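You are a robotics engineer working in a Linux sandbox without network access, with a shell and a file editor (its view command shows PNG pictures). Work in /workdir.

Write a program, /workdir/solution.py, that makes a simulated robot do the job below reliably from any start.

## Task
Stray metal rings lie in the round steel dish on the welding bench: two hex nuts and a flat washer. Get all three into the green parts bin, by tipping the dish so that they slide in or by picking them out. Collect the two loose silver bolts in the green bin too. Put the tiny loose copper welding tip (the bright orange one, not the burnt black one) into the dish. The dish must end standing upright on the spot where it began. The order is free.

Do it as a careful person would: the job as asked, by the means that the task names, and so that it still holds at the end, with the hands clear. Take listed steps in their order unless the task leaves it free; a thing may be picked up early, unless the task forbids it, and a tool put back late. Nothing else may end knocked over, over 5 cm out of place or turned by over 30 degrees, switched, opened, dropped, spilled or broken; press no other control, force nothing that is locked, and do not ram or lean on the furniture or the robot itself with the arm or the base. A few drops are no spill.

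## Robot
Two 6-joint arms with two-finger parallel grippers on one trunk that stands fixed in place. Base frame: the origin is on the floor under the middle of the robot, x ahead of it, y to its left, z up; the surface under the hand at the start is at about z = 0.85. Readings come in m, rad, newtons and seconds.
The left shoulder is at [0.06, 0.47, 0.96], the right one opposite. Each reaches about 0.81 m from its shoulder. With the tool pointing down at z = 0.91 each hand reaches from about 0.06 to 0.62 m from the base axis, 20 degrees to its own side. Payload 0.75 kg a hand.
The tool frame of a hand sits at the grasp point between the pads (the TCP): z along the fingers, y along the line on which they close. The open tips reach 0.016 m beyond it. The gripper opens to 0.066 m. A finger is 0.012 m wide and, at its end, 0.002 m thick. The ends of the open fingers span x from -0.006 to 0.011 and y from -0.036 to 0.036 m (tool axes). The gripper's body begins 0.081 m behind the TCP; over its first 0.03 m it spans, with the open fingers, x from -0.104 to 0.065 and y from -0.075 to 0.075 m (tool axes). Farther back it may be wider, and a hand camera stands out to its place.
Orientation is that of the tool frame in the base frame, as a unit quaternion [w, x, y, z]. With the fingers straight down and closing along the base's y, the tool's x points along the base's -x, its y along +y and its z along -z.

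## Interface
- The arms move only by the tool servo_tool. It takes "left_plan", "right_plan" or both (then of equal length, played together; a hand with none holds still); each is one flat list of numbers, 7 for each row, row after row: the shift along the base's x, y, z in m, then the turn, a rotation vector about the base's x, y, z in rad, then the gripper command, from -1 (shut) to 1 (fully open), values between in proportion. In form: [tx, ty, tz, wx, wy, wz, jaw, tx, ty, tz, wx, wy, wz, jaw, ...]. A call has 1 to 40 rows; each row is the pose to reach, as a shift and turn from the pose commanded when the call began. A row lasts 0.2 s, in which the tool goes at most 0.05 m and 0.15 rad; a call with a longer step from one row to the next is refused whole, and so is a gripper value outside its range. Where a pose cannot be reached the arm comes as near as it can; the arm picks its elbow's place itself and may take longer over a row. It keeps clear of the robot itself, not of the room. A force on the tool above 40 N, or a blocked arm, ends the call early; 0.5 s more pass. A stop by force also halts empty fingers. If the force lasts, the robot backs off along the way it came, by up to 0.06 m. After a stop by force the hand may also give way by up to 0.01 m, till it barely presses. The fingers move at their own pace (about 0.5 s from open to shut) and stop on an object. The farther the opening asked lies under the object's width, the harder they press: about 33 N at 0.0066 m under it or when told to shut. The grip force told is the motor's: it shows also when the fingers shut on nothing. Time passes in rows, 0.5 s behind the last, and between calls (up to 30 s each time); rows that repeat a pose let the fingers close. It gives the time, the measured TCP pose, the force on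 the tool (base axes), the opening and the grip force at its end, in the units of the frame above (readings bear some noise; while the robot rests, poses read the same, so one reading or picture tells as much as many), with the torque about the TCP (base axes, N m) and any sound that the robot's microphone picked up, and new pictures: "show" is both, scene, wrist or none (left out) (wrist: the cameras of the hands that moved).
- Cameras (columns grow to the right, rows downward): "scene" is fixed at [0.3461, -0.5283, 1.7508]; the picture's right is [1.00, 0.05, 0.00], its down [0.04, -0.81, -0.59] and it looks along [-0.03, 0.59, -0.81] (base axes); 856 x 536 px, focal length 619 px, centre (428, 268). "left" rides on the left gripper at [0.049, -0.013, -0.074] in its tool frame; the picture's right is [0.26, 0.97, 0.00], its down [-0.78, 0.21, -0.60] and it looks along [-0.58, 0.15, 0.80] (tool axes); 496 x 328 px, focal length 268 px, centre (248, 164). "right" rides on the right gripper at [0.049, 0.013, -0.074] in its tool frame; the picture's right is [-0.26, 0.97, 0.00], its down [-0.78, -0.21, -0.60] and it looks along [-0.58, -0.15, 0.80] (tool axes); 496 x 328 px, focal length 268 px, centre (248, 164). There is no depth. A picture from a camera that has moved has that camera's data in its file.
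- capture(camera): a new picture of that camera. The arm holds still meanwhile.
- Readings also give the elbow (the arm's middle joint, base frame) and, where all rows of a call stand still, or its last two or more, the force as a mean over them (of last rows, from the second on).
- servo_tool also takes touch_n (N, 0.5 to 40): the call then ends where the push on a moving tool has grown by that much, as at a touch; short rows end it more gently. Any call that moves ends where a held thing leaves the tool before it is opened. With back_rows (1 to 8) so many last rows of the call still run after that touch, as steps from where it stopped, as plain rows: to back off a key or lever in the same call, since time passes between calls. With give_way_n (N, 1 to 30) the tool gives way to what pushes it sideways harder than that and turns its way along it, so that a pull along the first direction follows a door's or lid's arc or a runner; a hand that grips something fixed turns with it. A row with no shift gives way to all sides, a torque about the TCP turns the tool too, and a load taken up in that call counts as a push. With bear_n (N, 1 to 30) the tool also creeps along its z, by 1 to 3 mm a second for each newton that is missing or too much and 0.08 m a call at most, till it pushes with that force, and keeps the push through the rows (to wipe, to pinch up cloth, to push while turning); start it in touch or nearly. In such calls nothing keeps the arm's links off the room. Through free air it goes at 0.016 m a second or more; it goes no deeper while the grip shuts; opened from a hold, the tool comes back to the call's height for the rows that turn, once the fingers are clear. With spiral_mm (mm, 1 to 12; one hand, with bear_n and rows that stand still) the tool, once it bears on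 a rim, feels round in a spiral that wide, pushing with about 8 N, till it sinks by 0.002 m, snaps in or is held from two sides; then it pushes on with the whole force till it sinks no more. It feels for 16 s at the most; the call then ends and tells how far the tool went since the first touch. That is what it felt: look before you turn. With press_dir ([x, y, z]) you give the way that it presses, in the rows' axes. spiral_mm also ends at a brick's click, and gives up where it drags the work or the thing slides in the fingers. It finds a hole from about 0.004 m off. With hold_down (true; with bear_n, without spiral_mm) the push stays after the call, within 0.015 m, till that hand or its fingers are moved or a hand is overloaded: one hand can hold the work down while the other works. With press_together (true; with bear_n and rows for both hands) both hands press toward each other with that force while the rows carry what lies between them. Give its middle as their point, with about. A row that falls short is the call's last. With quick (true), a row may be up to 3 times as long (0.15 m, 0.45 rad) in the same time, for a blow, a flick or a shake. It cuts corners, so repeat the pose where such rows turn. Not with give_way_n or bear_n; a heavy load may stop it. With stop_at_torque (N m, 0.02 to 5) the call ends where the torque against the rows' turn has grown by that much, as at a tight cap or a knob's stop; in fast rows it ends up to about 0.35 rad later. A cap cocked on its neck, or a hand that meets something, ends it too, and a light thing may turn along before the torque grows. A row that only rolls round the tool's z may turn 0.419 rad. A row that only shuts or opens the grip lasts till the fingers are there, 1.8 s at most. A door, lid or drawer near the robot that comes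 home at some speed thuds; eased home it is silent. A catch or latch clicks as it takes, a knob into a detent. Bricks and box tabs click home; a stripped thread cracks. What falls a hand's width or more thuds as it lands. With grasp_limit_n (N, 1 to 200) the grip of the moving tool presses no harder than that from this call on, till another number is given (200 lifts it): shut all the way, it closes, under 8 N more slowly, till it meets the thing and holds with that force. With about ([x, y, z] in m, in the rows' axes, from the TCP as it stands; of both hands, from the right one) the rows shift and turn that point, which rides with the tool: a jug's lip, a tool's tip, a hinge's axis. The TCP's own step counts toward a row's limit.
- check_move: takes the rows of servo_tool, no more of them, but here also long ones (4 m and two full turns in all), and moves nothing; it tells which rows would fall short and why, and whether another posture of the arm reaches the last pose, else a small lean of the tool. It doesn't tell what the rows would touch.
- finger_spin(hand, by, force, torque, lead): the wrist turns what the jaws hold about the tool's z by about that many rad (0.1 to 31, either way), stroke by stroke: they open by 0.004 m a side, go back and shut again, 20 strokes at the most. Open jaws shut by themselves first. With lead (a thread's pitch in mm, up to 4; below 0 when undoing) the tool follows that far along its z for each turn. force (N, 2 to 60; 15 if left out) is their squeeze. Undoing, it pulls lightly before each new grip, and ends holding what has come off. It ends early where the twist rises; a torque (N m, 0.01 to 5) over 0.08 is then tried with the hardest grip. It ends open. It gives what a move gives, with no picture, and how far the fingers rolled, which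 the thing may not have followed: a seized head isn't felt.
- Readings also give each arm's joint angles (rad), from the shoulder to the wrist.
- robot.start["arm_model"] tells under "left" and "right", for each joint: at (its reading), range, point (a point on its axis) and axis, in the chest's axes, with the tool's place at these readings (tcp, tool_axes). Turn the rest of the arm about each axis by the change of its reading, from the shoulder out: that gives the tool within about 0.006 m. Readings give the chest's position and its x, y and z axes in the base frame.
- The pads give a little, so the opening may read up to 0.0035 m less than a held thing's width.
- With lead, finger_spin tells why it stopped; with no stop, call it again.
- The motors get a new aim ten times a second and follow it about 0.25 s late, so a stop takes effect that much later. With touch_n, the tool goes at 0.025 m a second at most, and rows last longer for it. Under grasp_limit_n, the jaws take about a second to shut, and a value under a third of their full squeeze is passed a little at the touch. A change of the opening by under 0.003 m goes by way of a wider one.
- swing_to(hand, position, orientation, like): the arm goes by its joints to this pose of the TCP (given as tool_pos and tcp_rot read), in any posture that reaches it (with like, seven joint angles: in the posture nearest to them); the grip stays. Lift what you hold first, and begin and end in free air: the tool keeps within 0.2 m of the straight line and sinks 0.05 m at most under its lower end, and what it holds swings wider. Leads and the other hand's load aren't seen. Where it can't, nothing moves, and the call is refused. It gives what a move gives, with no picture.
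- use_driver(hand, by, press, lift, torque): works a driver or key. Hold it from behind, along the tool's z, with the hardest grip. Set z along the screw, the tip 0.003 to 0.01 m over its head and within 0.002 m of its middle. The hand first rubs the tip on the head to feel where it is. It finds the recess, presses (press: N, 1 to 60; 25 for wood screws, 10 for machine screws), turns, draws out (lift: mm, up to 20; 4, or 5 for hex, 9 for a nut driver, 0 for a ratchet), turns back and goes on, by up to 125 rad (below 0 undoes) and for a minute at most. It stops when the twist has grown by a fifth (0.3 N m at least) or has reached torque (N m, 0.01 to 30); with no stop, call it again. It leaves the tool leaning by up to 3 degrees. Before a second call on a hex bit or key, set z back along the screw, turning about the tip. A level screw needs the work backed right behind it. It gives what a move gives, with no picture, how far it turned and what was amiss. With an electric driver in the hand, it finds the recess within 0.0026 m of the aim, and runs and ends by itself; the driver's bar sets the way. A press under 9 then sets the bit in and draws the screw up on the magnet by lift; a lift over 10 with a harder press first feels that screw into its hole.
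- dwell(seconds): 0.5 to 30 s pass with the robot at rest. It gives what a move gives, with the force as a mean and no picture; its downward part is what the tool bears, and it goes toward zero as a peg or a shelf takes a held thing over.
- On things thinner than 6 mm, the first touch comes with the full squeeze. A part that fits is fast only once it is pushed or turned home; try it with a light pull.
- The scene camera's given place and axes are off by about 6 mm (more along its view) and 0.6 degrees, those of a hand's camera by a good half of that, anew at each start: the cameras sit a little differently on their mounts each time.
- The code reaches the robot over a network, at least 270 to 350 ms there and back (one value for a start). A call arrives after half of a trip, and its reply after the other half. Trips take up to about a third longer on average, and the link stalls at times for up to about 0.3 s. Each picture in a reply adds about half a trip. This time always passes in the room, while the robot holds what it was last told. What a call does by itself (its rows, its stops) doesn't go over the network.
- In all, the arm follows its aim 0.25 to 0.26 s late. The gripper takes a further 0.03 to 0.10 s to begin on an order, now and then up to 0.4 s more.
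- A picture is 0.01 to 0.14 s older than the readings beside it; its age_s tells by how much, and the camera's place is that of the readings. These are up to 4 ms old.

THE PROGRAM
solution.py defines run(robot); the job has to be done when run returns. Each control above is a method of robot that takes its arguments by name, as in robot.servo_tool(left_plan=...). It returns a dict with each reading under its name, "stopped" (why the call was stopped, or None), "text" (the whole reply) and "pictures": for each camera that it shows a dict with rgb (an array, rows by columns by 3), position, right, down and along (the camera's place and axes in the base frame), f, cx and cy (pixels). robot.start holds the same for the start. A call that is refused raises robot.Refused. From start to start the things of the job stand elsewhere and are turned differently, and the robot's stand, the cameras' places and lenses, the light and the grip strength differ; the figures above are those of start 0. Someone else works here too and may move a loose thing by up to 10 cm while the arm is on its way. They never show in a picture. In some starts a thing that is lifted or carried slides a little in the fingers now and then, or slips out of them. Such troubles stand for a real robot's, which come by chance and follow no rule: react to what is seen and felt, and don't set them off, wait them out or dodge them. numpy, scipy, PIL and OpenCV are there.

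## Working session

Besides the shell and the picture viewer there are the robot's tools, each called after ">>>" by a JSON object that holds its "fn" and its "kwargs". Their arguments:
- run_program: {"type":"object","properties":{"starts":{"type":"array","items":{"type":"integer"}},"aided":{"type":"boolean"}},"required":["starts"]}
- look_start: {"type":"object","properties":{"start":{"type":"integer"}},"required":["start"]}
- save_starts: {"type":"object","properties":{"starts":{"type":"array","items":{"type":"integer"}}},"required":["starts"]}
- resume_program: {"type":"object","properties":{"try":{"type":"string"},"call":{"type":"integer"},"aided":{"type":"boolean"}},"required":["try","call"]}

Start 0 reads:
time: 0.0
left_tool_pos: [0.2752, 0.093, 1.1613]
left_tcp_rot: [-0.003, 0.0, 1.0, 0.006]
left_wrist_force: [-1.3, 0.5, -1.3]
left_moment: [-0.05, -0.01, -0.02]
left_finger_gap: 0.0659
left_grip_force: 0.1
left_joint angles: [1.052, 0.426, 0.0, 0.611, -0.002, 2.117, 1.051]
left_elbow: [0.1481, 0.315, 1.208]
right_tool_pos: [0.2612, -0.1258, 1.1615]
right_tcp_rot: [-0.004, 0.0, 1.0, -0.005]
right_wrist_force: [0.2, 0.6, -0.3]
right_moment: [-0.01, 0.02, -0.01]
right_finger_gap: 0.0659
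right_grip_force: 0.1
right_joint angles: [1.042, 0.234, 0.0, 0.915, 0.002, 2.005, 1.04]
right_elbow: [0.124, -0.3598, 1.238]
chest position: [0.0002, 0.0001, 0.96]
chest axes: [[1.0, 0.0, 0.0], [0.0, 1.0, 0.0], [0.0, 0.0, 1.0]]
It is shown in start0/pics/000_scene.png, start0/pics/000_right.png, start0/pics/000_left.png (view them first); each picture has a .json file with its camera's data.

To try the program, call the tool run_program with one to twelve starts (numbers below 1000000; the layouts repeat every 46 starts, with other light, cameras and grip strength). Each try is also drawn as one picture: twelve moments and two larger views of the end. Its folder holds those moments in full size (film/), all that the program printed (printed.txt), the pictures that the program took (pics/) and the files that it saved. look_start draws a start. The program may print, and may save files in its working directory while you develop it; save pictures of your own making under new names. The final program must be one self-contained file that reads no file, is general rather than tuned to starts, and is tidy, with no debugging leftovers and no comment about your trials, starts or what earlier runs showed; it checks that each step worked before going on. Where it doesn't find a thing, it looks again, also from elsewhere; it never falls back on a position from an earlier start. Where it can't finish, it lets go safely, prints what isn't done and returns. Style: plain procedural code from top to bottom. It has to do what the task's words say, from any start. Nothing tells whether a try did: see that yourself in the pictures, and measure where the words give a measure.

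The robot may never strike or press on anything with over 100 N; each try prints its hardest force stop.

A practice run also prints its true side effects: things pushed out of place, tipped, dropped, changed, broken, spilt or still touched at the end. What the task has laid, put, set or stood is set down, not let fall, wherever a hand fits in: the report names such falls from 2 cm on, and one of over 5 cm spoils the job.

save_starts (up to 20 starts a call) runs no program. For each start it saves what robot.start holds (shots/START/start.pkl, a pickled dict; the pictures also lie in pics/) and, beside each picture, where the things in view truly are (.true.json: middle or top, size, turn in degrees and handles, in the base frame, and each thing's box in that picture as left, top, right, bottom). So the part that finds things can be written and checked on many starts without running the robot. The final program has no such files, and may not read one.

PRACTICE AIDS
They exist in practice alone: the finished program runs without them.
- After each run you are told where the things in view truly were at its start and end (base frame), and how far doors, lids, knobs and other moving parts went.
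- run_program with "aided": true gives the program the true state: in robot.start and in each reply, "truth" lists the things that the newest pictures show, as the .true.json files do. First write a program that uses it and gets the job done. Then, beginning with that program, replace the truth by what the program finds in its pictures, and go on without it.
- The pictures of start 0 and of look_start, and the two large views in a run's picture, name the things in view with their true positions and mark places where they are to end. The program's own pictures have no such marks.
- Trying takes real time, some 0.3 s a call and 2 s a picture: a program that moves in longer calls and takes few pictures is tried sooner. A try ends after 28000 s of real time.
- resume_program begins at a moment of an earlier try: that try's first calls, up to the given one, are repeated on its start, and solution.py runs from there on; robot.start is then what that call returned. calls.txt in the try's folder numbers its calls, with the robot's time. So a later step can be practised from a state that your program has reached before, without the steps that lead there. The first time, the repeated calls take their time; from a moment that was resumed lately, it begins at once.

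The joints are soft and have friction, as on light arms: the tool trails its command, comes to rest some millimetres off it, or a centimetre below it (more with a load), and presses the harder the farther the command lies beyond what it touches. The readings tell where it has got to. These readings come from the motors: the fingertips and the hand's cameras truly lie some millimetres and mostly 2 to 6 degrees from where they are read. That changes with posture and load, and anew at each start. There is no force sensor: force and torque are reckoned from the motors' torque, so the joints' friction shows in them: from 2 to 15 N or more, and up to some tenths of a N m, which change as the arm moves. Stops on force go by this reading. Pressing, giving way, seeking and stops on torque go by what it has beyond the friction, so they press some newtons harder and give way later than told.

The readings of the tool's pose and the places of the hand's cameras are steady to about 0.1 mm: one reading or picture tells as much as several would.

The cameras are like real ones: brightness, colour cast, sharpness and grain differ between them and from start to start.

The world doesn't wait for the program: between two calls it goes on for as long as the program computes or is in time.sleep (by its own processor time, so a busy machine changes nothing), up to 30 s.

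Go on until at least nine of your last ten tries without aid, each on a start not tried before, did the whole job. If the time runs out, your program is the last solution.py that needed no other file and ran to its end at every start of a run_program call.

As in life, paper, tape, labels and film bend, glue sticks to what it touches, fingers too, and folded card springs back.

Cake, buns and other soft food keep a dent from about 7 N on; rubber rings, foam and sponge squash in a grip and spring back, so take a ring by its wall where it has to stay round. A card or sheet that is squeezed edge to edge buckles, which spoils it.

```bash
cd /workdir; ls -laR . | head -50; for f in start0/pics/*.json; do echo $f; cat $f; echo; done; nproc; free -g; python3 --version
```

```text
.:
total 16
drwxr-xr-x  4 agent agent 4096 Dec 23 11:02 .
drwxr-xr-x 22 root  root  4096 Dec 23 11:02 ..
drwxr-xr-x  2 agent agent 4096 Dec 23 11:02 pics
drwxr-xr-x  3 agent agent 4096 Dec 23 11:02 start0

./pics:
total 8
drwxr-xr-x 2 agent agent 4096 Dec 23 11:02 .
drwxr-xr-x 4 agent agent 4096 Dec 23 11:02 ..

./start0:
total 12
drwxr-xr-x 3 agent agent 4096 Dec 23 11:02 .
drwxr-xr-x 4 agent agent 4096 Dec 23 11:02 ..
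drwxr-xr-x 2 agent agent 4096 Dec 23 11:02 pics

./start0/pics:
total 984
drwxr-xr-x 2 agent agent   4096 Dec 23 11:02 .
drwxr-xr-x 3 agent agent   4096 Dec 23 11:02 ..
-rw-r--r-- 1 agent agent    197 Jan  1  1970 000_left.json
-rw-r--r-- 1 agent agent 222723 Jan  1  1970 000_left.png
-rw-r--r-- 1 agent agent    200 Jan  1  1970 000_right.json
-rw-r--r-- 1 agent agent 194478 Jan  1  1970 000_right.png
-rw-r--r-- 1 agent agent    197 Jan  1  1970 000_scene.json
-rw-r--r-- 1 agent agent 564511 Jan  1  1970 000_scene.png
start0/pics/000_left.json
{"position": [0.2271, 0.0798, 1.2349], "right": [-0.2556, 0.9667, 0.0132], "down": [0.7797, 0.1981, 0.594], "along": [0.5716, 0.1621, -0.8044], "f": 267.5, "cx": 248.0, "cy": 164.0, "age_s": 0.037}
start0/pics/000_right.json
{"position": [0.2124, -0.1123, 1.2355], "right": [0.2562, 0.9665, -0.0113], "down": [0.7803, -0.1999, 0.5926], "along": [0.5705, -0.1607, -0.8054], "f": 267.5, "cx": 248.0, "cy": 164.0, "age_s": 0.03}
start0/pics/000_scene.json
{"position": [0.3461, -0.5283, 1.7508], "right": [0.9988, 0.0488, 0.0], "down": [0.0395, -0.8084, -0.5873], "along": [-0.0287, 0.5866, -0.8094], "f": 618.9, "cx": 428.0, "cy": 268.0, "age_s": 0.02}
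2
               total        used        free      shared  buff/cache   available
Mem:               3           0           3           0           0           3
Swap:              0           0           0
Python 3.13.15
```

View /workdir/start0/pics/000_scene.png

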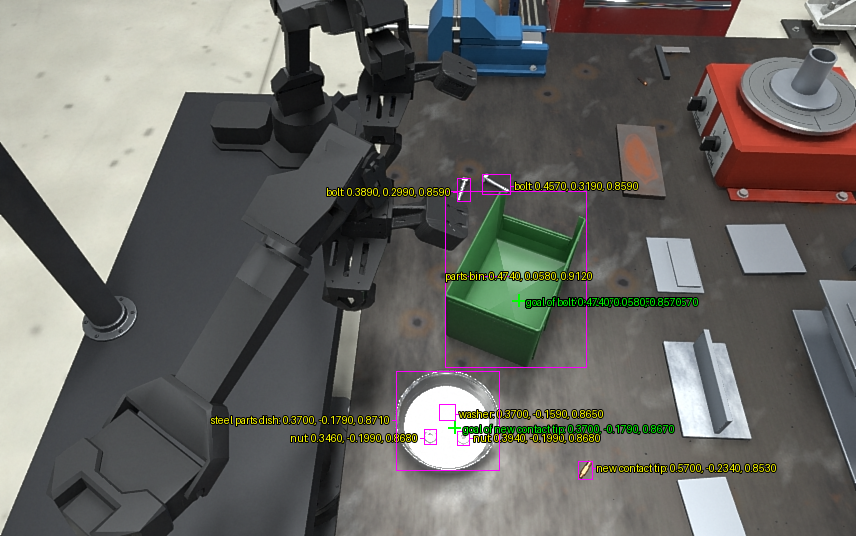

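View /workdir/start0/pics/000_right.png

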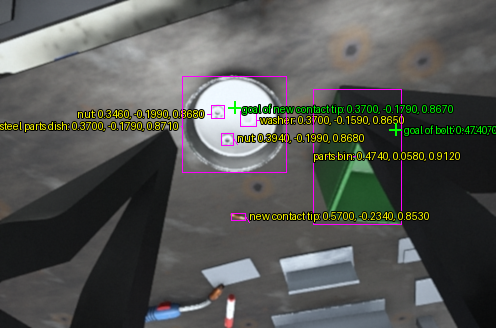

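View /workdir/start0/pics/000_left.png

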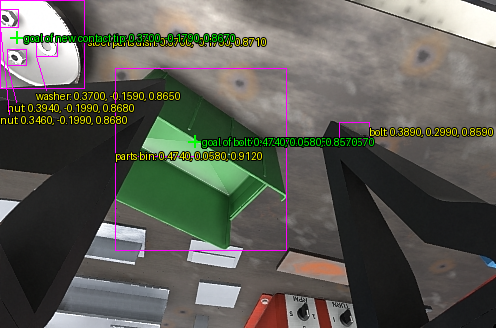

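>>> {"fn": "save_starts", "kwargs": {"starts": [0,1,2,3,4,5,6,7,8,9,10,11,12,13,14,15,16,17,18,19]}}

```text
shots/0: start.pkl, pics/000_scene.true.json, pics/000_right.true.json, pics/000_left.true.json
shots/1: start.pkl, pics/000_scene.true.json, pics/000_right.true.json, pics/000_left.true.json
shots/2: start.pkl, pics/000_scene.true.json, pics/000_right.true.json, pics/000_left.true.json
shots/3: start.pkl, pics/000_scene.true.json, pics/000_right.true.json, pics/000_left.true.json
shots/4: start.pkl, pics/000_scene.true.json, pics/000_right.true.json, pics/000_left.true.json
shots/5: start.pkl, pics/000_scene.true.json, pics/000_right.true.json, pics/000_left.true.json
shots/6: start.pkl, pics/000_scene.true.json, pics/000_right.true.json, pics/000_left.true.json
shots/7: start.pkl, pics/000_scene.true.json, pics/000_right.true.json, pics/000_left.true.json
shots/8: start.pkl, pics/000_scene.true.json, pics/000_right.true.json, pics/000_left.true.json
shots/9: start.pkl, pics/000_scene.true.json, pics/000_right.true.json, pics/000_left.true.json
shots/10: start.pkl, pics/000_scene.true.json, pics/000_right.true.json, pics/000_left.true.json
shots/11: start.pkl, pics/000_scene.true.json, pics/000_right.true.json, pics/000_left.true.json
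shots/12: start.pkl, pics/000_scene.true.json, pics/000_right.true.json, pics/000_left.true.json
shots/13: start.pkl, pics/000_scene.true.json, pics/000_right.true.json, pics/000_left.true.json
shots/14: start.pkl, pics/000_scene.true.json, pics/000_right.true.json, pics/000_left.true.json
shots/15: start.pkl, pics/000_scene.true.json, pics/000_right.true.json, pics/000_left.true.json
shots/16: start.pkl, pics/000_scene.true.json, pics/000_right.true.json, pics/000_left.true.json
shots/17: start.pkl, pics/000_scene.true.json, pics/000_right.true.json, pics/000_left.true.json
shots/18: start.pkl, pics/000_scene.true.json, pics/000_right.true.json, pics/000_left.true.json
shots/19: start.pkl, pics/000_scene.true.json, pics/000_right.true.json, pics/000_left.true.json
```

```bash
cd /workdir; ls shots/0/pics; cat shots/0/pics/000_scene.true.json; echo; python3 -c "
import pickle
d=pickle.load(open('shots/0/start.pkl','rb'))
for k,v in d.items():
    if k=='pictures':
        for c,p in v.items(): print(c,{a:(b if a!='rgb' else b.shape) for a,b in p.items()})
    else: print(k,':',v)
"; pip list 2>/dev/null
```

```text
000_left.json
000_left.png
000_left.true.json
000_right.json
000_right.png
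000_right.true.json
000_scene.json
000_scene.png
000_scene.true.json
{"time_s": 0.0, "things": [{"name": "washer", "centre": [0.37, -0.159, 0.865], "size": [0.024, 0.024, 0.003], "yaw": -90.0, "tilt": 0, "foot_top_z": [0.864, 0.867], "box": [439, 404, 455, 420]}, {"name": "parts bin", "centre": [0.474, 0.058, 0.912], "size": [0.15, 0.235, 0.125], "yaw": 157.0, "tilt": 0, "foot_top_z": [0.85, 0.975], "handles": [[0.518, 0.164, 0.915]], "box": [445, 191, 586, 367]}, {"name": "nut", "centre": [0.394, -0.199, 0.868], "size": [0.019, 0.016, 0.008], "yaw": -90.0, "tilt": 0, "foot_top_z": [0.864, 0.872], "box": [457, 431, 469, 445]}, {"name": "nut", "centre": [0.346, -0.199, 0.868], "size": [0.019, 0.016, 0.008], "yaw": -90.0, "tilt": 0, "foot_top_z": [0.864, 0.872], "box": [424, 429, 436, 444]}, {"name": "bolt", "centre": [0.389, 0.299, 0.859], "size": [0.058, 0.02, 0.017], "yaw": -105.0, "tilt": 0, "foot_top_z": [0.85, 0.867], "box": [457, 178, 470, 201]}, {"name": "bolt", "centre": [0.457, 0.319, 0.859], "size": [0.058, 0.02, 0.017], "yaw": -35.0, "tilt": 0, "foot_top_z": [0.85, 0.867], "box": [482, 174, 510, 194]}, {"name": "new contact tip", "centre": [0.57, -0.234, 0.853], "size": [0.028, 0.008, 0.007], "yaw": -126.0, "tilt": 0, "foot_top_z": [0.85, 0.857], "box": [578, 461, 592, 479]}, {"name": "steel parts dish", "centre": [0.37, -0.179, 0.871], "size": [0.15, 0.146, 0.042], "yaw": -90.0, "tilt": 0, "foot_top_z": [0.85, 0.892], "box": [396, 371, 499, 470]}]}
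stopped : None
text : time: 0.0
left_tool_pos: [0.2752, 0.093, 1.1613]
left_tcp_rot: [-0.003, 0.0, 1.0, 0.006]
left_wrist_force: [-1.3, 0.5, -1.3]
left_moment: [-0.05, -0.01, -0.02]
left_finger_gap: 0.0659
left_grip_force: 0.1
left_joint angles: [1.052, 0.426, 0.0, 0.611, -0.002, 2.117, 1.051]
left_elbow: [0.1481, 0.315, 1.208]
right_tool_pos: [0.2612, -0.1258, 1.1615]
right_tcp_rot: [-0.004, 0.0, 1.0, -0.005]
right_wrist_force: [0.2, 0.6, -0.3]
right_moment: [-0.01, 0.02, -0.01]
right_finger_gap: 0.0659
right_grip_force: 0.1
right_joint angles: [1.042, 0.234, 0.0, 0.915, 0.002, 2.005, 1.04]
right_elbow: [0.124, -0.3598, 1.238]
chest position: [0.0002, 0.0001, 0.96]
chest axes: [[1.0, 0.0, 0.0], [0.0, 1.0, 0.0], [0.0, 0.0, 1.0]]
time : 0.0
left_tool_pos : [0.2752, 0.093, 1.1613]
left_tcp_rot : [-0.003, 0.0, 1.0, 0.006]
left_wrist_force : [-1.3, 0.5, -1.3]
left_moment : [-0.05, -0.01, -0.02]
left_finger_gap : 0.0659
left_grip_force : 0.1
left_joint angles : [1.052, 0.426, 0.0, 0.611, -0.002, 2.117, 1.051]
left_elbow : [0.1481, 0.315, 1.208]
right_tool_pos : [0.2612, -0.1258, 1.1615]
right_tcp_rot : [-0.004, 0.0, 1.0, -0.005]
right_wrist_force : [0.2, 0.6, -0.3]
right_moment : [-0.01, 0.02, -0.01]
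right_finger_gap : 0.0659
right_grip_force : 0.1
right_joint angles : [1.042, 0.234, 0.0, 0.915, 0.002, 2.005, 1.04]
right_elbow : [0.124, -0.3598, 1.238]
chest position : [0.0002, 0.0001, 0.96]
chest axes : [[1.0, 0.0, 0.0], [0.0, 1.0, 0.0], [0.0, 0.0, 1.0]]
scene {'position': array([ 0.3461, -0.5283,  1.7508]), 'right': array([0.9988, 0.0488, 0.    ]), 'down': array([ 0.0395, -0.8084, -0.5873]), 'along': array([-0.0287,  0.5866, -0.8094]), 'f': 618.9, 'cx': 428.0, 'cy': 268.0, 'age_s': 0.02, 'rgb': (536, 856, 3)}
right {'position': array([ 0.2124, -0.1123,  1.2355]), 'right': array([ 0.2562,  0.9665, -0.0113]), 'down': array([ 0.7803, -0.1999,  0.5926]), 'along': array([ 0.5705, -0.1607, -0.8054]), 'f': 267.5, 'cx': 248.0, 'cy': 164.0, 'age_s': 0.03, 'rgb': (328, 496, 3)}
left {'position': array([0.2271, 0.0798, 1.2349]), 'right': array([-0.2556,  0.9667,  0.0132]), 'down': array([0.7797, 0.1981, 0.594 ]), 'along': array([ 0.5716,  0.1621, -0.8044]), 'f': 267.5, 'cx': 248.0, 'cy': 164.0, 'age_s': 0.037, 'rgb': (328, 496, 3)}
arm_model : {'left': {'at': [1.05208, 0.42656, 0.0, 0.61121, -0.00087, 2.11656, 1.05104], 'range': [[-3.05433, 3.05433], [-1.81514, 1.22173], [0.0, 0.0], [0.03491, 3.10669], [-3.05433, 3.05433], [-1.8326, 2.19911], [-3.05433, 3.05433]], 'point': [[0.06, 0.47, -0.048], [0.06, 0.47, 0.0], [0.06, 0.47, 0.0], [0.1484, 0.3151, 0.2485], [0.2338, 0.1655, 0.3501], [0.2765, 0.0907, 0.4009], [0.2759, 0.0919, 0.2962]], 'axis': [[0.0, 0.0, -1.0], [0.8685, 0.4958, 0.0], [0.0, 0.0, 0.0], [0.8685, 0.4958, 0.0], [-0.427, 0.748, -0.5081], [0.8682, 0.4961, 0.0008], [0.0057, -0.0115, 0.9999]], 'slides': [False, False, False, False, False, False, False], 'tcp': [0.2754, 0.093, 0.2012], 'tool_axes': [[-1.0, -0.0002, 0.0049], [-0.0001, 0.9999, 0.0115], [-0.0049, 0.0115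, -0.9999]]}, 'right': {'at': [1.04126, 0.23353, 0.0, 0.91473, 0.00122, 2.00573, 1.04109], 'range': [[-3.05433, 3.05433], [-1.81514, 1.22173], [0.0, 0.0], [0.03491, 3.10669], [-3.05433, 3.05433], [-1.8326, 2.19911], [-3.05433, 3.05433]], 'point': [[0.06, -0.47, -0.0481], [0.06, -0.47, 0.0], [0.06, -0.47, 0.0], [0.1243, -0.3601, 0.2781], [0.2165, -0.2026, 0.3601], [0.2625, -0.1239, 0.4011], [0.2618, -0.125, 0.2964]], 'axis': [[0.0, 0.0, 1.0], [-0.8631, 0.5051, 0.0], [0.0, 0.0, 0.0], [-0.8631, 0.5051, 0.0], [0.4607, 0.7872, 0.4101], [-0.8633, 0.5046, 0.0011], [-0.0072, -0.0101, -0.9999]], 'slides': [False, False, False, False, False, False, False], 'tcp': [0.2612, -0.126, 0.2014], 'tool_axes': [[-1.0, 0.0, 0.0064], [0.0, 0.9999, -0.0101], [-0.0064, -0.0101, -0.9999]]}}
```

>>> {"fn": "save_starts", "kwargs": {"starts": [20,21,22,23,24,25,26,27,28,29,30,31,32,33,34,35]}}

```text
shots/20: start.pkl, pics/000_scene.true.json, pics/000_right.true.json, pics/000_left.true.json
shots/21: start.pkl, pics/000_scene.true.json, pics/000_right.true.json, pics/000_left.true.json
shots/22: start.pkl, pics/000_scene.true.json, pics/000_right.true.json, pics/000_left.true.json
shots/23: start.pkl, pics/000_scene.true.json, pics/000_right.true.json, pics/000_left.true.json
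shots/24: start.pkl, pics/000_scene.true.json, pics/000_right.true.json, pics/000_left.true.json
shots/25: start.pkl, pics/000_scene.true.json, pics/000_right.true.json, pics/000_left.true.json
shots/26: start.pkl, pics/000_scene.true.json, pics/000_right.true.json, pics/000_left.true.json
shots/27: start.pkl, pics/000_scene.true.json, pics/000_right.true.json, pics/000_left.true.json
shots/28: start.pkl, pics/000_scene.true.json, pics/000_right.true.json, pics/000_left.true.json
shots/29: start.pkl, pics/000_scene.true.json, pics/000_right.true.json, pics/000_left.true.json
shots/30: start.pkl, pics/000_scene.true.json, pics/000_right.true.json, pics/000_left.true.json
shots/31: start.pkl, pics/000_scene.true.json, pics/000_right.true.json, pics/000_left.true.json
shots/32: start.pkl, pics/000_scene.true.json, pics/000_right.true.json, pics/000_left.true.json
shots/33: start.pkl, pics/000_scene.true.json, pics/000_right.true.json, pics/000_left.true.json
shots/34: start.pkl, pics/000_scene.true.json, pics/000_right.true.json, pics/000_left.true.json
shots/35: start.pkl, pics/000_scene.true.json, pics/000_right.true.json, pics/000_left.true.json
```

```bash
cd /workdir; mkdir -p tmp; cat > tmp/summ.py <<'E'
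import json,glob,pickle,numpy as np
from PIL import Image
for s in range(36):
    T={}
    for c in ['scene','left','right']:
        for t in json.load(open(f'shots/{s}/pics/000_{c}.true.json'))['things']:
            T[(t['name'],tuple(t['centre']))]=t
    d=pickle.load(open(f'shots/{s}/start.pkl','rb'))
    print(s, d['left_tool_pos'],d['right_tool_pos'],d['pictures']['scene']['position'],d['chest position'])
    for k in sorted(T): print('    ',k[0],T[k]['centre'],T[k]['size'],T[k]['yaw'],T[k]['tilt'],T[k]['foot_top_z'])
for g in range(6):
    im=Image.new('RGB',(856*2,536*3))
    for i in range(6):
        im.paste(Image.open(f'shots/{g*6+i}/pics/000_scene.png'),((i%2)*856,(i//2)*536))
    im.save(f'tmp/m{g}.png')
E
python3 tmp/summ.py | head -130
```

```text
0 [0.2752, 0.093, 1.1613] [0.2612, -0.1258, 1.1615] [ 0.3461 -0.5283  1.7508] [0.0002, 0.0001, 0.96]
     bolt [0.389, 0.299, 0.859] [0.058, 0.02, 0.017] -105.0 0 [0.85, 0.867]
     bolt [0.457, 0.319, 0.859] [0.058, 0.02, 0.017] -35.0 0 [0.85, 0.867]
     new contact tip [0.57, -0.234, 0.853] [0.028, 0.008, 0.007] -126.0 0 [0.85, 0.857]
     nut [0.346, -0.199, 0.868] [0.019, 0.016, 0.008] -90.0 0 [0.864, 0.872]
     nut [0.394, -0.199, 0.868] [0.019, 0.016, 0.008] -90.0 0 [0.864, 0.872]
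     parts bin [0.474, 0.058, 0.912] [0.15, 0.235, 0.125] 157.0 0 [0.85, 0.975]
     steel parts dish [0.37, -0.179, 0.871] [0.15, 0.146, 0.042] -90.0 0 [0.85, 0.892]
     washer [0.37, -0.159, 0.865] [0.024, 0.024, 0.003] -90.0 0 [0.864, 0.867]
1 [0.3002, 0.4696, 1.1585] [0.2732, -0.099, 1.1613] [1.1473 0.2276 1.488 ] [-0.0001, -0.0001, 0.9598]
     bolt [0.332, 0.18, 0.859] [0.058, 0.02, 0.017] 67.0 0 [0.85, 0.867]
     bolt [0.472, 0.332, 0.859] [0.058, 0.02, 0.017] -8.0 0 [0.85, 0.867]
     new contact tip [0.616, -0.091, 0.853] [0.028, 0.008, 0.007] 96.0 0 [0.85, 0.857]
     nut [0.396, -0.178, 0.868] [0.019, 0.016, 0.008] -90.0 0 [0.864, 0.872]
     nut [0.444, -0.178, 0.868] [0.019, 0.016, 0.008] -90.0 0 [0.864, 0.872]
     parts bin [0.532, 0.118, 0.912] [0.15, 0.235, 0.125] 106.0 0 [0.85, 0.975]
     steel parts dish [0.42, -0.158, 0.871] [0.15, 0.146, 0.042] -90.0 0 [0.85, 0.892]Traceback (most recent call last):
  File "/workdir/tmp/summ.py", line 10, in <module>
    for k in sorted(T): print('    ',k[0],T[k]['centre'],T[k]['size'],T[k]['yaw'],T[k]['tilt'],T[k]['foot_top_z'])
                                                         ~~~~^^^^^^^^
KeyError: 'size'
```

View /workdir/tmp/m0.png

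```text
The path /workdir/tmp/m0.png does not exist. Please provide a valid path.
```

```bash
cd /workdir; cat shots/1/pics/*true.json; cat > tmp/summ.py <<'E'
import json,glob,pickle,numpy as np
from PIL import Image
for s in range(36):
    T={}
    for c in ['scene','left','right']:
        for t in json.load(open(f'shots/{s}/pics/000_{c}.true.json'))['things']:
            T[(t['name'],tuple(t.get('centre',t.get('top',()))))]=t
    d=pickle.load(open(f'shots/{s}/start.pkl','rb'))
    print(s, d['left_tool_pos'],d['right_tool_pos'],d['pictures']['scene']['position'],d['chest position'])
    print('    ',' | '.join(f"{k[0][-6:]} {list(k[1])} {T[k].get('yaw')}" for k in sorted(T)))
for g in range(6):
    im=Image.new('RGB',(856*2,536*3))
    for i in range(6):
        im.paste(Image.open(f'shots/{g*6+i}/pics/000_scene.png'),((i%2)*856,(i//2)*536))
    im.save(f'tmp/m{g}.png')
E
python3 tmp/summ.py | head -130
```

```text
{"time_s": 0.0, "things": [{"name": "washer", "centre": [0.42, -0.138, 0.865], "size": [0.024, 0.024, 0.003], "yaw": -90.0, "tilt": 0, "foot_top_z": [0.864, 0.867]}, {"name": "parts bin", "centre": [0.532, 0.118, 0.912], "size": [0.15, 0.235, 0.125], "yaw": 106.0, "tilt": 0, "foot_top_z": [0.85, 0.975], "handles": [[0.642, 0.149, 0.915]]}, {"name": "nut", "centre": [0.444, -0.178, 0.868], "size": [0.019, 0.016, 0.008], "yaw": -90.0, "tilt": 0, "foot_top_z": [0.864, 0.872]}, {"name": "nut", "centre": [0.396, -0.178, 0.868], "size": [0.019, 0.016, 0.008], "yaw": -90.0, "tilt": 0, "foot_top_z": [0.864, 0.872]}, {"name": "bolt", "centre": [0.332, 0.18, 0.859], "size": [0.058, 0.02, 0.017], "yaw": 67.0, "tilt": 0, "foot_top_z": [0.85, 0.867]}, {"name": "bolt", "centre": [0.472, 0.332, 0.859], "size": [0.058, 0.02, 0.017], "yaw": -8.0, "tilt": 0, "foot_top_z":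 [0.85, 0.867], "box": [98, 81, 111, 85]}, {"name": "new contact tip", "centre": [0.616, -0.091, 0.853], "size": [0.028, 0.008, 0.007], "yaw": 96.0, "tilt": 0, "foot_top_z": [0.85, 0.857]}, {"name": "steel parts dish", "centre": [0.42, -0.158, 0.871], "size": [0.15, 0.146, 0.042], "yaw": -90.0, "tilt": 0, "foot_top_z": [0.85, 0.892]}, {"name": "vice handle", "centre": [0.267, 0.83, 0.928], "handles": [[0.245, 0.78, 0.928]], "moves": "turns", "axis": [-1.0, 0.0, 0.0], "pivot": [0.359, 0.83, 0.928], "now": 0.0, "shut_open": [0.0, 8640.0], "box": [452, 44, 496, 150]}]}{"time_s": 0.0, "things": [{"name": "washer", "centre": [0.42, -0.138, 0.865], "size": [0.024, 0.024, 0.003], "yaw": -90.0, "tilt": 0, "foot_top_z": [0.864, 0.867], "box": [234, 120, 250, 134]}, {"name": "parts bin", "centre": [0.532, 0.118, 0.912], "size": [0.15, 0.235, 0.125], "yaw": 106.0, "tilt": 0, "foot_top_z": [0.85, 0.975], "handles": [[0.642, 0.149, 0.915]], "box": [343, 64, 496, 253]}, {"name": "nut", "centre": [0.444, -0.178, 0.868], "size": [0.019, 0.016, 0.008], "yaw": -90.0, "tilt": 0, "foot_top_z": [0.864, 0.872], "box": [216, 140, 228, 152]}, {"name": "nut", "centre": [0.396, -0.178, 0.868], "size": [0.019, 0.016, 0.008], "yaw": -90.0, "tilt": 0, "foot_top_z": [0.864, 0.872], "box": [206, 114, 219, 127]}, {"name": "bolt", "centre": [0.332, 0.18, 0.859], "size": [0.058, 0.02, 0.017], "yaw": 67.0, "tilt": 0, "foot_top_z": [0.85, 0.867], "box": [445, 0, 496, 8]}, {"name": "bolt", "centre": [0.472, 0.332, 0.859], "size": [0.058, 0.02, 0.017], "yaw": -8.0, "tilt": 0, "foot_top_z": [0.85, 0.867]}, {"name": "new contact tip", "centre": [0.616, -0.091, 0.853], "size": [0.028, 0.008, 0.007], "yaw": 96.0, "tilt": 0, "foot_top_z": [0.85, 0.857], "box": [284, 199, 298, 206]}, {"name": "steel parts dish", "centre":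 [0.42, -0.158, 0.871], "size": [0.15, 0.146, 0.042], "yaw": -90.0, "tilt": 0, "foot_top_z": [0.85, 0.892], "box": [178, 90, 279, 178]}, {"name": "vice handle", "centre": [0.267, 0.83, 0.928], "handles": [[0.245, 0.78, 0.928]], "moves": "turns", "axis": [-1.0, 0.0, 0.0], "pivot": [0.359, 0.83, 0.928], "now": 0.0, "shut_open": [0.0, 8640.0]}]}{"time_s": 0.0, "things": [{"name": "washer", "centre": [0.42, -0.138, 0.865], "size": [0.024, 0.024, 0.003], "yaw": -90.0, "tilt": 0, "foot_top_z": [0.864, 0.867], "box": [223, 363, 241, 376]}, {"name": "parts bin", "centre": [0.532, 0.118, 0.912], "size": [0.15, 0.235, 0.125], "yaw": 106.0, "tilt": 0, "foot_top_z": [0.85, 0.975], "handles": [[0.642, 0.149, 0.915]], "box": [333, 309, 495, 536]}, {"name": "nut", "centre": [0.444, -0.178, 0.868], "size": [0.019, 0.016, 0.008], "yaw": -90.0, "tilt": 0, "foot_top_z": [0.864, 0.872], "box": [188, 371, 203, 384]}, {"name": "nut", "centre": [0.396, -0.178, 0.868], "size": [0.019, 0.016, 0.008], "yaw": -90.0, "tilt": 0, "foot_top_z": [0.864, 0.872], "box": [203, 349, 217, 361]}, {"name": "bolt", "centre": [0.332, 0.18, 0.859], "size": [0.058, 0.02, 0.017], "yaw": 67.0, "tilt": 0, "foot_top_z": [0.85, 0.867], "box": [465, 345, 493, 361]}, {"name": "bolt", "centre": [0.472, 0.332, 0.859], "size": [0.058, 0.02, 0.017], "yaw": -8.0, "tilt": 0, "foot_top_z": [0.85, 0.867], "box": [582, 409, 599, 452]}, {"name": "new contact tip", "centre": [0.616, -0.091, 0.853], "size": [0.028, 0.008, 0.007], "yaw": 96.0, "tilt": 0, "foot_top_z": [0.85, 0.857], "box": [198, 489, 225, 496]}, {"name": "steel parts dish", "centre": [0.42, -0.158, 0.871], "size": [0.15, 0.146, 0.042], "yaw": -90.0, "tilt": 0, "foot_top_z": [0.85, 0.892], "box": [155, 320, 272, 403]}, {"name": "vice handle", "centre": [0.267, 0.83,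 0.928], "handles": [[0.245, 0.78, 0.928]], "moves": "turns", "axis": [-1.0, 0.0, 0.0], "pivot": [0.359, 0.83, 0.928], "now": 0.0, "shut_open": [0.0, 8640.0]}]}0 [0.2752, 0.093, 1.1613] [0.2612, -0.1258, 1.1615] [ 0.3461 -0.5283  1.7508] [0.0002, 0.0001, 0.96]
     bolt [0.389, 0.299, 0.859] -105.0 | bolt [0.457, 0.319, 0.859] -35.0 | ct tip [0.57, -0.234, 0.853] -126.0 | nut [0.346, -0.199, 0.868] -90.0 | nut [0.394, -0.199, 0.868] -90.0 | ts bin [0.474, 0.058, 0.912] 157.0 | s dish [0.37, -0.179, 0.871] -90.0 | washer [0.37, -0.159, 0.865] -90.0
1 [0.3002, 0.4696, 1.1585] [0.2732, -0.099, 1.1613] [1.1473 0.2276 1.488 ] [-0.0001, -0.0001, 0.9598]
     bolt [0.332, 0.18, 0.859] 67.0 | bolt [0.472, 0.332, 0.859] -8.0 | ct tip [0.616, -0.091, 0.853] 96.0 | nut [0.396, -0.178, 0.868] -90.0 | nut [0.444, -0.178, 0.868] -90.0 | ts bin [0.532, 0.118, 0.912] 106.0 | s dish [0.42, -0.158, 0.871] -90.0 | handle [0.267, 0.83, 0.928] None | washer [0.42, -0.138, 0.865] -90.0
2 [0.2736, 0.0994, 1.1613] [0.2568, -0.1341, 1.1614] [0.9458 0.2542 1.6695] [0.0002, 0.0001, 0.9599]
     bolt [0.244, 0.219, 0.859] 18.0 | bolt [0.315, 0.323, 0.859] -69.0 | ct tip [0.617, -0.122, 0.853] 113.0 | nut [0.346, -0.219, 0.868] -90.0 | nut [0.394, -0.219, 0.868] -90.0 | ts bin [0.42, 0.031, 0.912] 32.0 | s dish [0.37, -0.199, 0.871] -90.0 | washer [0.37, -0.179, 0.865] -90.0
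3 [0.2718, 0.1026, 1.161] [0.3008, -0.1876, 1.1627] [ 0.59   -0.6375  1.5387] [0.0, 0.0001, 0.9602]
     bolt [0.403, 0.309, 0.859] -103.0 | bolt [0.466, 0.234, 0.859] -53.0 | ct tip [0.592, -0.12, 0.853] -24.0 | nut [0.441, -0.22, 0.868] -90.0 | nut [0.489, -0.22, 0.868] -90.0 | ts bin [0.387, 0.002, 0.912] 104.0 | s dish [0.465, -0.2, 0.871] -90.0 | washer [0.465, -0.18, 0.865] -90.0
4 [0.2957, 0.2968, 1.1626] [0.3005, -0.4699, 1.1584] [0.9447 0.5517 1.6243] [0.0001, -0.0001, 0.9601]
     bolt [0.318, 0.477, 0.859] -6.0 | bolt [0.395, 0.395, 0.859] -85.0 | ct tip [0.608, 0.041, 0.853] 16.0 | nut [0.346, -0.052, 0.868] -90.0 | nut [0.394, -0.052, 0.868] -90.0 | ts bin [0.416, 0.183, 0.912] -69.0 | s dish [0.37, -0.032, 0.871] -90.0 | washer [0.37, -0.012, 0.865] -90.0
5 [0.3001, 0.4699, 1.1577] [0.3142, -0.2768, 1.1622] [1.0695 0.3866 1.6849] [0.0001, 0.0, 0.9601]
     bolt [0.268, 0.105, 0.859] 53.0 | bolt [0.488, 0.225, 0.859] 129.0 | ct tip [0.648, -0.257, 0.853] 124.0 | nut [0.388, -0.22, 0.868] -90.0 | nut [0.436, -0.22, 0.868] -90.0 | ts bin [0.422, -0.028, 0.912] 89.0 | s dish [0.412, -0.2, 0.871] -90.0 | ce jaw [0.392, 0.83, 0.912] None | washer [0.412, -0.18, 0.865] -90.0
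6 [0.3001, 0.4695, 1.1589] [0.2973, -0.193, 1.1621] [ 0.6822 -0.7204  1.3994] [0.0, 0.0, 0.9599]
     bolt [0.376, 0.248, 0.859] 122.0 | bolt [0.538, 0.104, 0.859] 131.0 | ct tip [0.635, -0.234, 0.853] 91.0 | nut [0.396, -0.237, 0.868] -90.0 | nut [0.444, -0.237, 0.868] -90.0 | ts bin [0.393, 0.01, 0.912] -163.0 | s dish [0.42, -0.217, 0.871] -90.0 | washer [0.42, -0.197, 0.865] -90.0
7 [0.2586, 0.1319, 1.1612] [0.2767, -0.0879, 1.1611] [ 0.7182 -0.4009  1.5973] [-0.0001, -0.0001, 0.96]
     bolt [0.304, 0.376, 0.859] -83.0 | bolt [0.54, 0.254, 0.859] 125.0 | ct tip [0.474, -0.143, 0.853] -78.0 | nut [0.346, -0.115, 0.868] -90.0 | nut [0.394, -0.115, 0.868] -90.0 | ts bin [0.406, 0.167, 0.912] 4.0 | s dish [0.37, -0.095, 0.871] -90.0 | washer [0.37, -0.075, 0.865] -90.0
8 [0.263, 0.1236, 1.1618] [0.261, -0.1283, 1.1616] [ 0.4842 -0.4414  1.7128] [-0.0, -0.0, 0.9599]
     bolt [0.252, 0.238, 0.859] -22.0 | bolt [0.463, 0.319, 0.859] -144.0 | ct tip [0.583, -0.073, 0.853] -91.0 | nut [0.407, -0.17, 0.868] -90.0 | nut [0.455, -0.17, 0.868] -90.0 | ts bin [0.362, 0.091, 0.912] 102.0 | s dish [0.431, -0.15, 0.871] -90.0 | washer [0.431, -0.13, 0.865] -90.0
9 [0.2652, 0.118, 1.1617] [0.2688, -0.108, 1.1615] [1.1126 0.1605 1.4957] [-0.0001, -0.0001, 0.96]
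     bolt [0.384, 0.328, 0.859] -77.0 | bolt [0.422, 0.421, 0.859] -175.0 | ct tip [0.616, -0.07, 0.853] -174.0 | nut [0.396, -0.115, 0.868] -90.0 | nut [0.444, -0.115, 0.868] -90.0 | ts bin [0.531, 0.142, 0.912] 107.0 | s dish [0.42, -0.095, 0.871] -90.0 | washer [0.42, -0.075, 0.865] -90.0
10 [0.3003, 0.47, 1.1578] [0.3089, -0.2815, 1.1625] [ 0.6574 -0.6563  1.5167] [-0.0001, 0.0001, 0.96]
     bolt [0.357, 0.238, 0.859] 58.0 | bolt [0.382, 0.173, 0.859] -164.0 | ct tip [0.568, -0.143, 0.853] 148.0 | nut [0.346, -0.285, 0.868] -90.0 | nut [0.394, -0.285, 0.868] -90.0 | ts bin [0.315, -0.027, 0.912] 27.0 | s dish [0.37, -0.265, 0.871] -90.0 | handle [0.217, 0.63, 0.928] None | ce jaw [0.391, 0.63, 0.912] None | washer [0.37, -0.245, 0.865] -90.0
11 [0.3002, 0.4703, 1.159] [0.3326, -0.406, 1.1626] [ 1.1933 -0.2908  1.3699] [0.0002, 0.0001, 0.9602]
     bolt [0.327, 0.12, 0.859] 23.0 | bolt [0.46, 0.164, 0.859] -91.0 | ct tip [0.512, -0.304, 0.853] 135.0 | nut [0.346, -0.409, 0.868] -90.0 | nut [0.394, -0.409, 0.868] -90.0 | ts bin [0.374, -0.162, 0.912] -119.0 | s dish [0.37, -0.389, 0.871] -90.0 | ce jaw [0.391, 0.83, 0.912] None | washer [0.37, -0.369, 0.865] -90.0
12 [0.274, 0.0961, 1.1617] [0.2649, -0.1182, 1.1616] [ 1.0077 -0.0712  1.5817] [0.0001, -0.0001, 0.96]
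     bolt [0.281, 0.234, 0.859] 98.0 | bolt [0.55, 0.244, 0.859] -79.0 | ct tip [0.548, -0.063, 0.853] -62.0 | nut [0.346, -0.217, 0.868] -90.0 | nut [0.394, -0.217, 0.868] -90.0 | ts bin [0.409, 0.085, 0.912] -87.0 | s dish [0.37, -0.197, 0.871] -90.0 | washer [0.37, -0.177, 0.865] -90.0
13 [0.3002, 0.4697, 1.1582] [0.2831, -0.2137, 1.1623] [-0.2509 -0.4534  1.5602] [0.0002, -0.0001, 0.9599]
     bolt [0.328, 0.185, 0.859] 131.0 | bolt [0.381, 0.294, 0.859] 155.0 | ct tip [0.553, -0.22, 0.853] 37.0 | nut [0.292, -0.22, 0.868] -90.0 | nut [0.34, -0.22, 0.868] -90.0 | ts bin [0.344, 0.01, 0.912] 63.0 | s dish [0.316, -0.2, 0.871] -90.0 | handle [0.217, 0.83, 0.928] None | ce jaw [0.391, 0.83, 0.912] None | washer [0.316, -0.18, 0.865] -90.0
14 [0.2807, 0.2164, 1.1625] [0.3006, -0.4701, 1.1578] [ 0.864  -0.6616  1.5301] [-0.0001, 0.0002, 0.9599]
     bolt [0.253, 0.334, 0.859] -171.0 | bolt [0.495, 0.361, 0.859] 5.0 | ct tip [0.526, 0.024, 0.853] 140.0 | nut [0.346, -0.088, 0.868] -90.0 | nut [0.394, -0.088, 0.868] -90.0 | ts bin [0.386, 0.164, 0.912] -117.0 | s dish [0.37, -0.068, 0.871] -90.0 | washer [0.37, -0.048, 0.865] -90.0
15 [0.2587, 0.1311, 1.1616] [0.2717, -0.1018, 1.1611] [ 0.7578 -0.3172  1.6616] [0.0, -0.0, 0.96]
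     bolt [0.393, 0.296, 0.859] 107.0 | bolt [0.417, 0.447, 0.859] 24.0 | ct tip [0.572, -0.028, 0.853] 122.0 | nut [0.396, -0.125, 0.868] -90.0 | nut [0.444, -0.125, 0.868] -90.0 | ts bin [0.408, 0.097, 0.912] 71.0 | s dish [0.42, -0.105, 0.871] -90.0 | washer [0.42, -0.085, 0.865] -90.0
16 [0.2937, 0.198, 1.1619] [0.3007, -0.4703, 1.1581] [0.9948 0.0699 1.7916] [0.0001, 0.0, 0.9598]
     bolt [0.325, 0.256, 0.859] -103.0 | bolt [0.373, 0.511, 0.859] -132.0 | ct tip [0.478, -0.165, 0.853] -11.0 | nut [0.346, -0.084, 0.868] -90.0 | nut [0.394, -0.084, 0.868] -90.0 | ts bin [0.39, 0.136, 0.912] -90.0 | s dish [0.37, -0.064, 0.871] -90.0 | washer [0.37, -0.044, 0.865] -90.0
17 [0.2811, 0.0781, 1.1603] [0.2651, -0.1187, 1.1616] [ 0.6386 -0.4218  1.7423] [0.0, 0.0001, 0.9599]
     bolt [0.331, 0.242, 0.859] -104.0 | bolt [0.565, 0.334, 0.859] -96.0 | ct tip [0.479, -0.139, 0.853] 33.0 | nut [0.346, -0.186, 0.868] -90.0 | nut [0.394, -0.186, 0.868] -90.0 | ts bin [0.321, 0.033, 0.912] -103.0 | s dish [0.37, -0.166, 0.871] -90.0 | washer [0.37, -0.146, 0.865] -90.0
18 [0.3002, 0.4702, 1.1581] [0.2716, -0.2276, 1.1625] [1.2123 0.0922 1.3191] [0.0002, 0.0003, 0.9601]
     bolt [0.318, 0.249, 0.859] -150.0 | bolt [0.439, 0.306, 0.859] -119.0 | ct tip [0.556, -0.227, 0.853] -147.0 | nut [0.346, -0.299, 0.868] -90.0 | nut [0.394, -0.299, 0.868] -90.0 | ts bin [0.362, -0.011, 0.912] 75.0 | s dish [0.37, -0.279, 0.871] -90.0 | handle [0.217, 0.63, 0.928] None | ce jaw [0.392, 0.63, 0.912] None | washer [0.37, -0.259, 0.865] -90.0
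19 [0.2774, 0.0865, 1.1613] [0.3046, -0.1805, 1.1622] [0.7048 0.2312 1.8631] [0.0001, 0.0001, 0.96]
     bolt [0.48, 0.226, 0.859] -78.0 | bolt [0.625, 0.151, 0.859] 111.0 | ct tip [0.667, -0.269, 0.853] -174.0 | nut [0.484, -0.22, 0.868] -90.0 | nut [0.532, -0.22, 0.868] -90.0 | ts bin [0.539, -0.015, 0.912] 101.0 | s dish [0.508, -0.2, 0.871] -90.0 | washer [0.508, -0.18, 0.865] -90.0
20 [0.3034, 0.1836, 1.1623] [0.3008, -0.4707, 1.1584] [ 0.53   -0.306   1.9704] [0.0, -0.0001, 0.96]
     bolt [0.431, 0.413, 0.859] -74.0 | bolt [0.561, 0.318, 0.859] -87.0 | ct tip [0.619, 0.083, 0.853] 172.0 | nut [0.396, -0.048, 0.868] -90.0 | nut [0.444, -0.048, 0.868] -90.0 | ts bin [0.423, 0.218, 0.912] -2.0 | s dish [0.42, -0.028, 0.871] -90.0 | washer [0.42, -0.008, 0.865] -90.0
21 [0.29, 0.2041, 1.1626] [0.3003, -0.4701, 1.1583] [0.9574 0.3732 1.5884] [-0.0001, -0.0, 0.9599]
     bolt [0.311, 0.403, 0.859] 180.0 | bolt [0.355, 0.326, 0.859] -41.0 | ct tip [0.486, 0.037, 0.853] -50.0 | nut [0.346, -0.105, 0.868] -90.0 | nut [0.394, -0.105, 0.868] -90.0 | ts bin [0.348, 0.184, 0.912] -105.0 | s dish [0.37, -0.085, 0.871] -90.0 | washer [0.37, -0.065, 0.865] -90.0
22 [0.3002, 0.4703, 1.1611] [0.3074, -0.2843, 1.1631] [1.0328 0.0362 1.8174] [-0.0001, -0.0001, 0.9599]
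     bolt [0.405, 0.059, 0.859] -70.0 | bolt [0.586, 0.087, 0.859] 74.0 | ct tip [0.663, -0.294, 0.853] 100.0 | nut [0.518, -0.27, 0.868] -90.0 | nut [0.566, -0.27, 0.868] -90.0 | ts bin [0.527, -0.077, 0.912] 89.0 | s dish [0.542, -0.25, 0.871] -90.0 | handle [0.217, 0.78, 0.928] None | ce jaw [0.392, 0.78, 0.912] None | washer [0.542, -0.23, 0.865] -90.0
23 [0.3004, 0.4704, 1.1611] [0.3095, -0.2819, 1.163] [0.8402 0.4752 1.7129] [0.0001, 0.0, 0.96]
     bolt [0.328, 0.079, 0.859] -23.0 | bolt [0.379, 0.178, 0.859] -64.0 | ct tip [0.615, -0.176, 0.853] 85.0 | nut [0.346, -0.266, 0.868] -90.0 | nut [0.394, -0.266, 0.868] -90.0 | ts bin [0.364, -0.056, 0.912] -80.0 | s dish [0.37, -0.246, 0.871] -90.0 | washer [0.37, -0.226, 0.865] -90.0
24 [0.3004, 0.4699, 1.1581] [0.2987, -0.19, 1.162] [0.2748 0.0583 1.9458] [0.0002, 0.0002, 0.96]
     bolt [0.454, 0.234, 0.859] 85.0 | bolt [0.609, 0.247, 0.859] -86.0 | ct tip [0.616, -0.089, 0.853] -9.0 | nut [0.389, -0.22, 0.868] -90.0 | nut [0.437, -0.22, 0.868] -90.0 | ts bin [0.39, 0.074, 0.912] 75.0 | s dish [0.413, -0.2, 0.871] -90.0 | ce jaw [0.392, 0.83, 0.912] None | washer [0.413, -0.18, 0.865] -90.0
25 [0.3007, 0.47, 1.1585] [0.2628, -0.124, 1.1612] [ 0.6257 -0.5827  1.5841] [-0.0, -0.0, 0.9599]
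     bolt [0.352, 0.242, 0.859] 160.0 | bolt [0.417, 0.352, 0.859] -56.0 | ct tip [0.604, -0.188, 0.853] -172.0 | nut [0.396, -0.2, 0.868] -90.0 | nut [0.444, -0.2, 0.868] -90.0 | ts bin [0.507, 0.057, 0.912] -116.0 | s dish [0.42, -0.18, 0.871] -90.0 | washer [0.42, -0.16, 0.865] -90.0
26 [0.3002, 0.4701, 1.1581] [0.3039, -0.1826, 1.1614] [1.0702 0.3215 1.5882] [0.0001, -0.0001, 0.96]
     bolt [0.254, 0.258, 0.859] 5.0 | bolt [0.408, 0.292, 0.859] -7.0 | ct tip [0.539, -0.128, 0.853] -124.0 | nut [0.398, -0.22, 0.868] -90.0 | nut [0.446, -0.22, 0.868] -90.0 | ts bin [0.518, 0.081, 0.912] -142.0 | s dish [0.422, -0.2, 0.871] -90.0 | ce jaw [0.391, 0.83, 0.912] None | washer [0.422, -0.18, 0.865] -90.0
27 [0.3007, 0.4702, 1.158] [0.3052, -0.1811, 1.1623] [ 0.2199 -1.0146  1.6819] [0.0001, -0.0001, 0.9599]
     bolt [0.263, 0.21, 0.859] -29.0 | bolt [0.457, 0.327, 0.859] 114.0 | ct tip [0.589, -0.23, 0.853] 164.0 | nut [0.346, -0.252, 0.868] -90.0 | nut [0.394, -0.252, 0.868] -90.0 | ts bin [0.43, -0.02, 0.912] 65.0 | s dish [0.37, -0.232, 0.871] -90.0 | washer [0.37, -0.212, 0.865] -90.0
28 [0.3005, 0.4696, 1.1588] [0.327, -0.3653, 1.1626] [0.9192 0.1234 1.8212] [-0.0001, -0.0001, 0.9599]
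     bolt [0.33, 0.202, 0.859] 169.0 | bolt [0.414, 0.117, 0.859] -84.0 | ct tip [0.585, -0.291, 0.853] 36.0 | nut [0.346, -0.364, 0.868] -90.0 | nut [0.394, -0.364, 0.868] -90.0 | ts bin [0.414, -0.107, 0.912] -155.0 | s dish [0.37, -0.344, 0.871] -90.0 | ce jaw [0.391, 0.83, 0.912] None | washer [0.37, -0.324, 0.865] -90.0
29 [0.3003, 0.4702, 1.158] [0.299, -0.1902, 1.1625] [-0.2439 -0.3706  1.5913] [-0.0001, -0.0001, 0.96]
     bolt [0.295, 0.172, 0.859] -68.0 | bolt [0.365, 0.268, 0.859] -66.0 | ct tip [0.606, -0.237, 0.853] -25.0 | nut [0.38, -0.22, 0.868] -90.0 | nut [0.428, -0.22, 0.868] -90.0 | ts bin [0.469, 0.035, 0.912] 106.0 | s dish [0.404, -0.2, 0.871] -90.0 | handle [0.217, 0.83, 0.928] None | ce jaw [0.391, 0.83, 0.912] None | washer [0.404, -0.18, 0.865] -90.0
30 [0.2877, 0.2071, 1.1622] [0.3006, -0.4698, 1.1585] [ 0.7188 -0.5572  1.7775] [0.0, 0.0001, 0.9599]
     bolt [0.294, 0.454, 0.859] -35.0 | bolt [0.453, 0.492, 0.859] 12.0 | ct tip [0.523, -0.024, 0.853] -78.0 | nut [0.346, -0.089, 0.868] -90.0 | nut [0.394, -0.089, 0.868] -90.0 | ts bin [0.399, 0.236, 0.912] 132.0 | s dish [0.37, -0.069, 0.871] -90.0 | washer [0.37, -0.049, 0.865] -90.0
31 [0.3003, 0.4698, 1.1577] [0.2875, -0.2067, 1.1622] [ 1.145  -0.0571  1.7548] [-0.0, -0.0001, 0.96]
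     bolt [0.504, 0.288, 0.859] 48.0 | bolt [0.532, 0.074, 0.859] 153.0 | ct tip [0.709, -0.318, 0.853] 175.0 | nut [0.447, -0.27, 0.868] -90.0 | nut [0.495, -0.27, 0.868] -90.0 | ts bin [0.491, -0.05, 0.912] -90.0 | s dish [0.471, -0.25, 0.871] -90.0 | handle [0.267, 0.78, 0.928] None | ce jaw [0.442, 0.78, 0.912] None | washer [0.471, -0.23, 0.865] -90.0
32 [0.2724, 0.1014, 1.1612] [0.2713, -0.1038, 1.1614] [ 0.9077 -0.2211  1.6057] [-0.0, 0.0002, 0.96]
     bolt [0.357, 0.34, 0.859] 158.0 | bolt [0.419, 0.418, 0.859] -56.0 | ct tip [0.504, -0.146, 0.853] 162.0 | nut [0.346, -0.19, 0.868] -90.0 | nut [0.394, -0.19, 0.868] -90.0 | ts bin [0.377, 0.084, 0.912] 31.0 | s dish [0.37, -0.17, 0.871] -90.0 | washer [0.37, -0.15, 0.865] -90.0
33 [0.2768, 0.0888, 1.1615] [0.2639, -0.1202, 1.1615] [1.1237 0.1779 1.299 ] [-0.0, 0.0, 0.9599]
     bolt [0.343, 0.194, 0.859] 174.0 | bolt [0.451, 0.365, 0.859] -45.0 | ct tip [0.537, -0.158, 0.853] 99.0 | nut [0.283, -0.17, 0.868] -90.0 | nut [0.331, -0.17, 0.868] -90.0 | ts bin [0.38, 0.059, 0.912] 101.0 | s dish [0.307, -0.15, 0.871] -90.0 | washer [0.307, -0.13, 0.865] -90.0
34 [0.2725, 0.1004, 1.1614] [0.3099, -0.172, 1.1615] [0.8571 0.224  1.7172] [0.0001, -0.0001, 0.9599]
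     bolt [0.379, 0.218, 0.859] -116.0 | bolt [0.383, 0.374, 0.859] -166.0 | ct tip [0.555, -0.14, 0.853] 108.0 | nut [0.346, -0.209, 0.868] -90.0 | nut [0.394, -0.209, 0.868] -90.0 | ts bin [0.408, 0.005, 0.912] -79.0 | s dish [0.37, -0.189, 0.871] -90.0 | washer [0.37, -0.169, 0.865] -90.0
35 [0.3009, 0.2913, 1.1625] [0.3001, -0.4701, 1.1581] [ 0.6128 -0.6237  1.7995] [0.0, -0.0001, 0.9598]
     bolt [0.318, 0.438, 0.859] -41.0 | bolt [0.58, 0.436, 0.859] 25.0 | ct tip [0.496, 0.023, 0.853] -116.0 | nut [0.346, -0.031, 0.868] -90.0 | nut [0.394, -0.031, 0.868] -90.0 | ts bin [0.382, 0.175, 0.912] 94.0 | s dish [0.37, -0.011, 0.871] -90.0 | washer [0.37, 0.009, 0.865] -90.0
```

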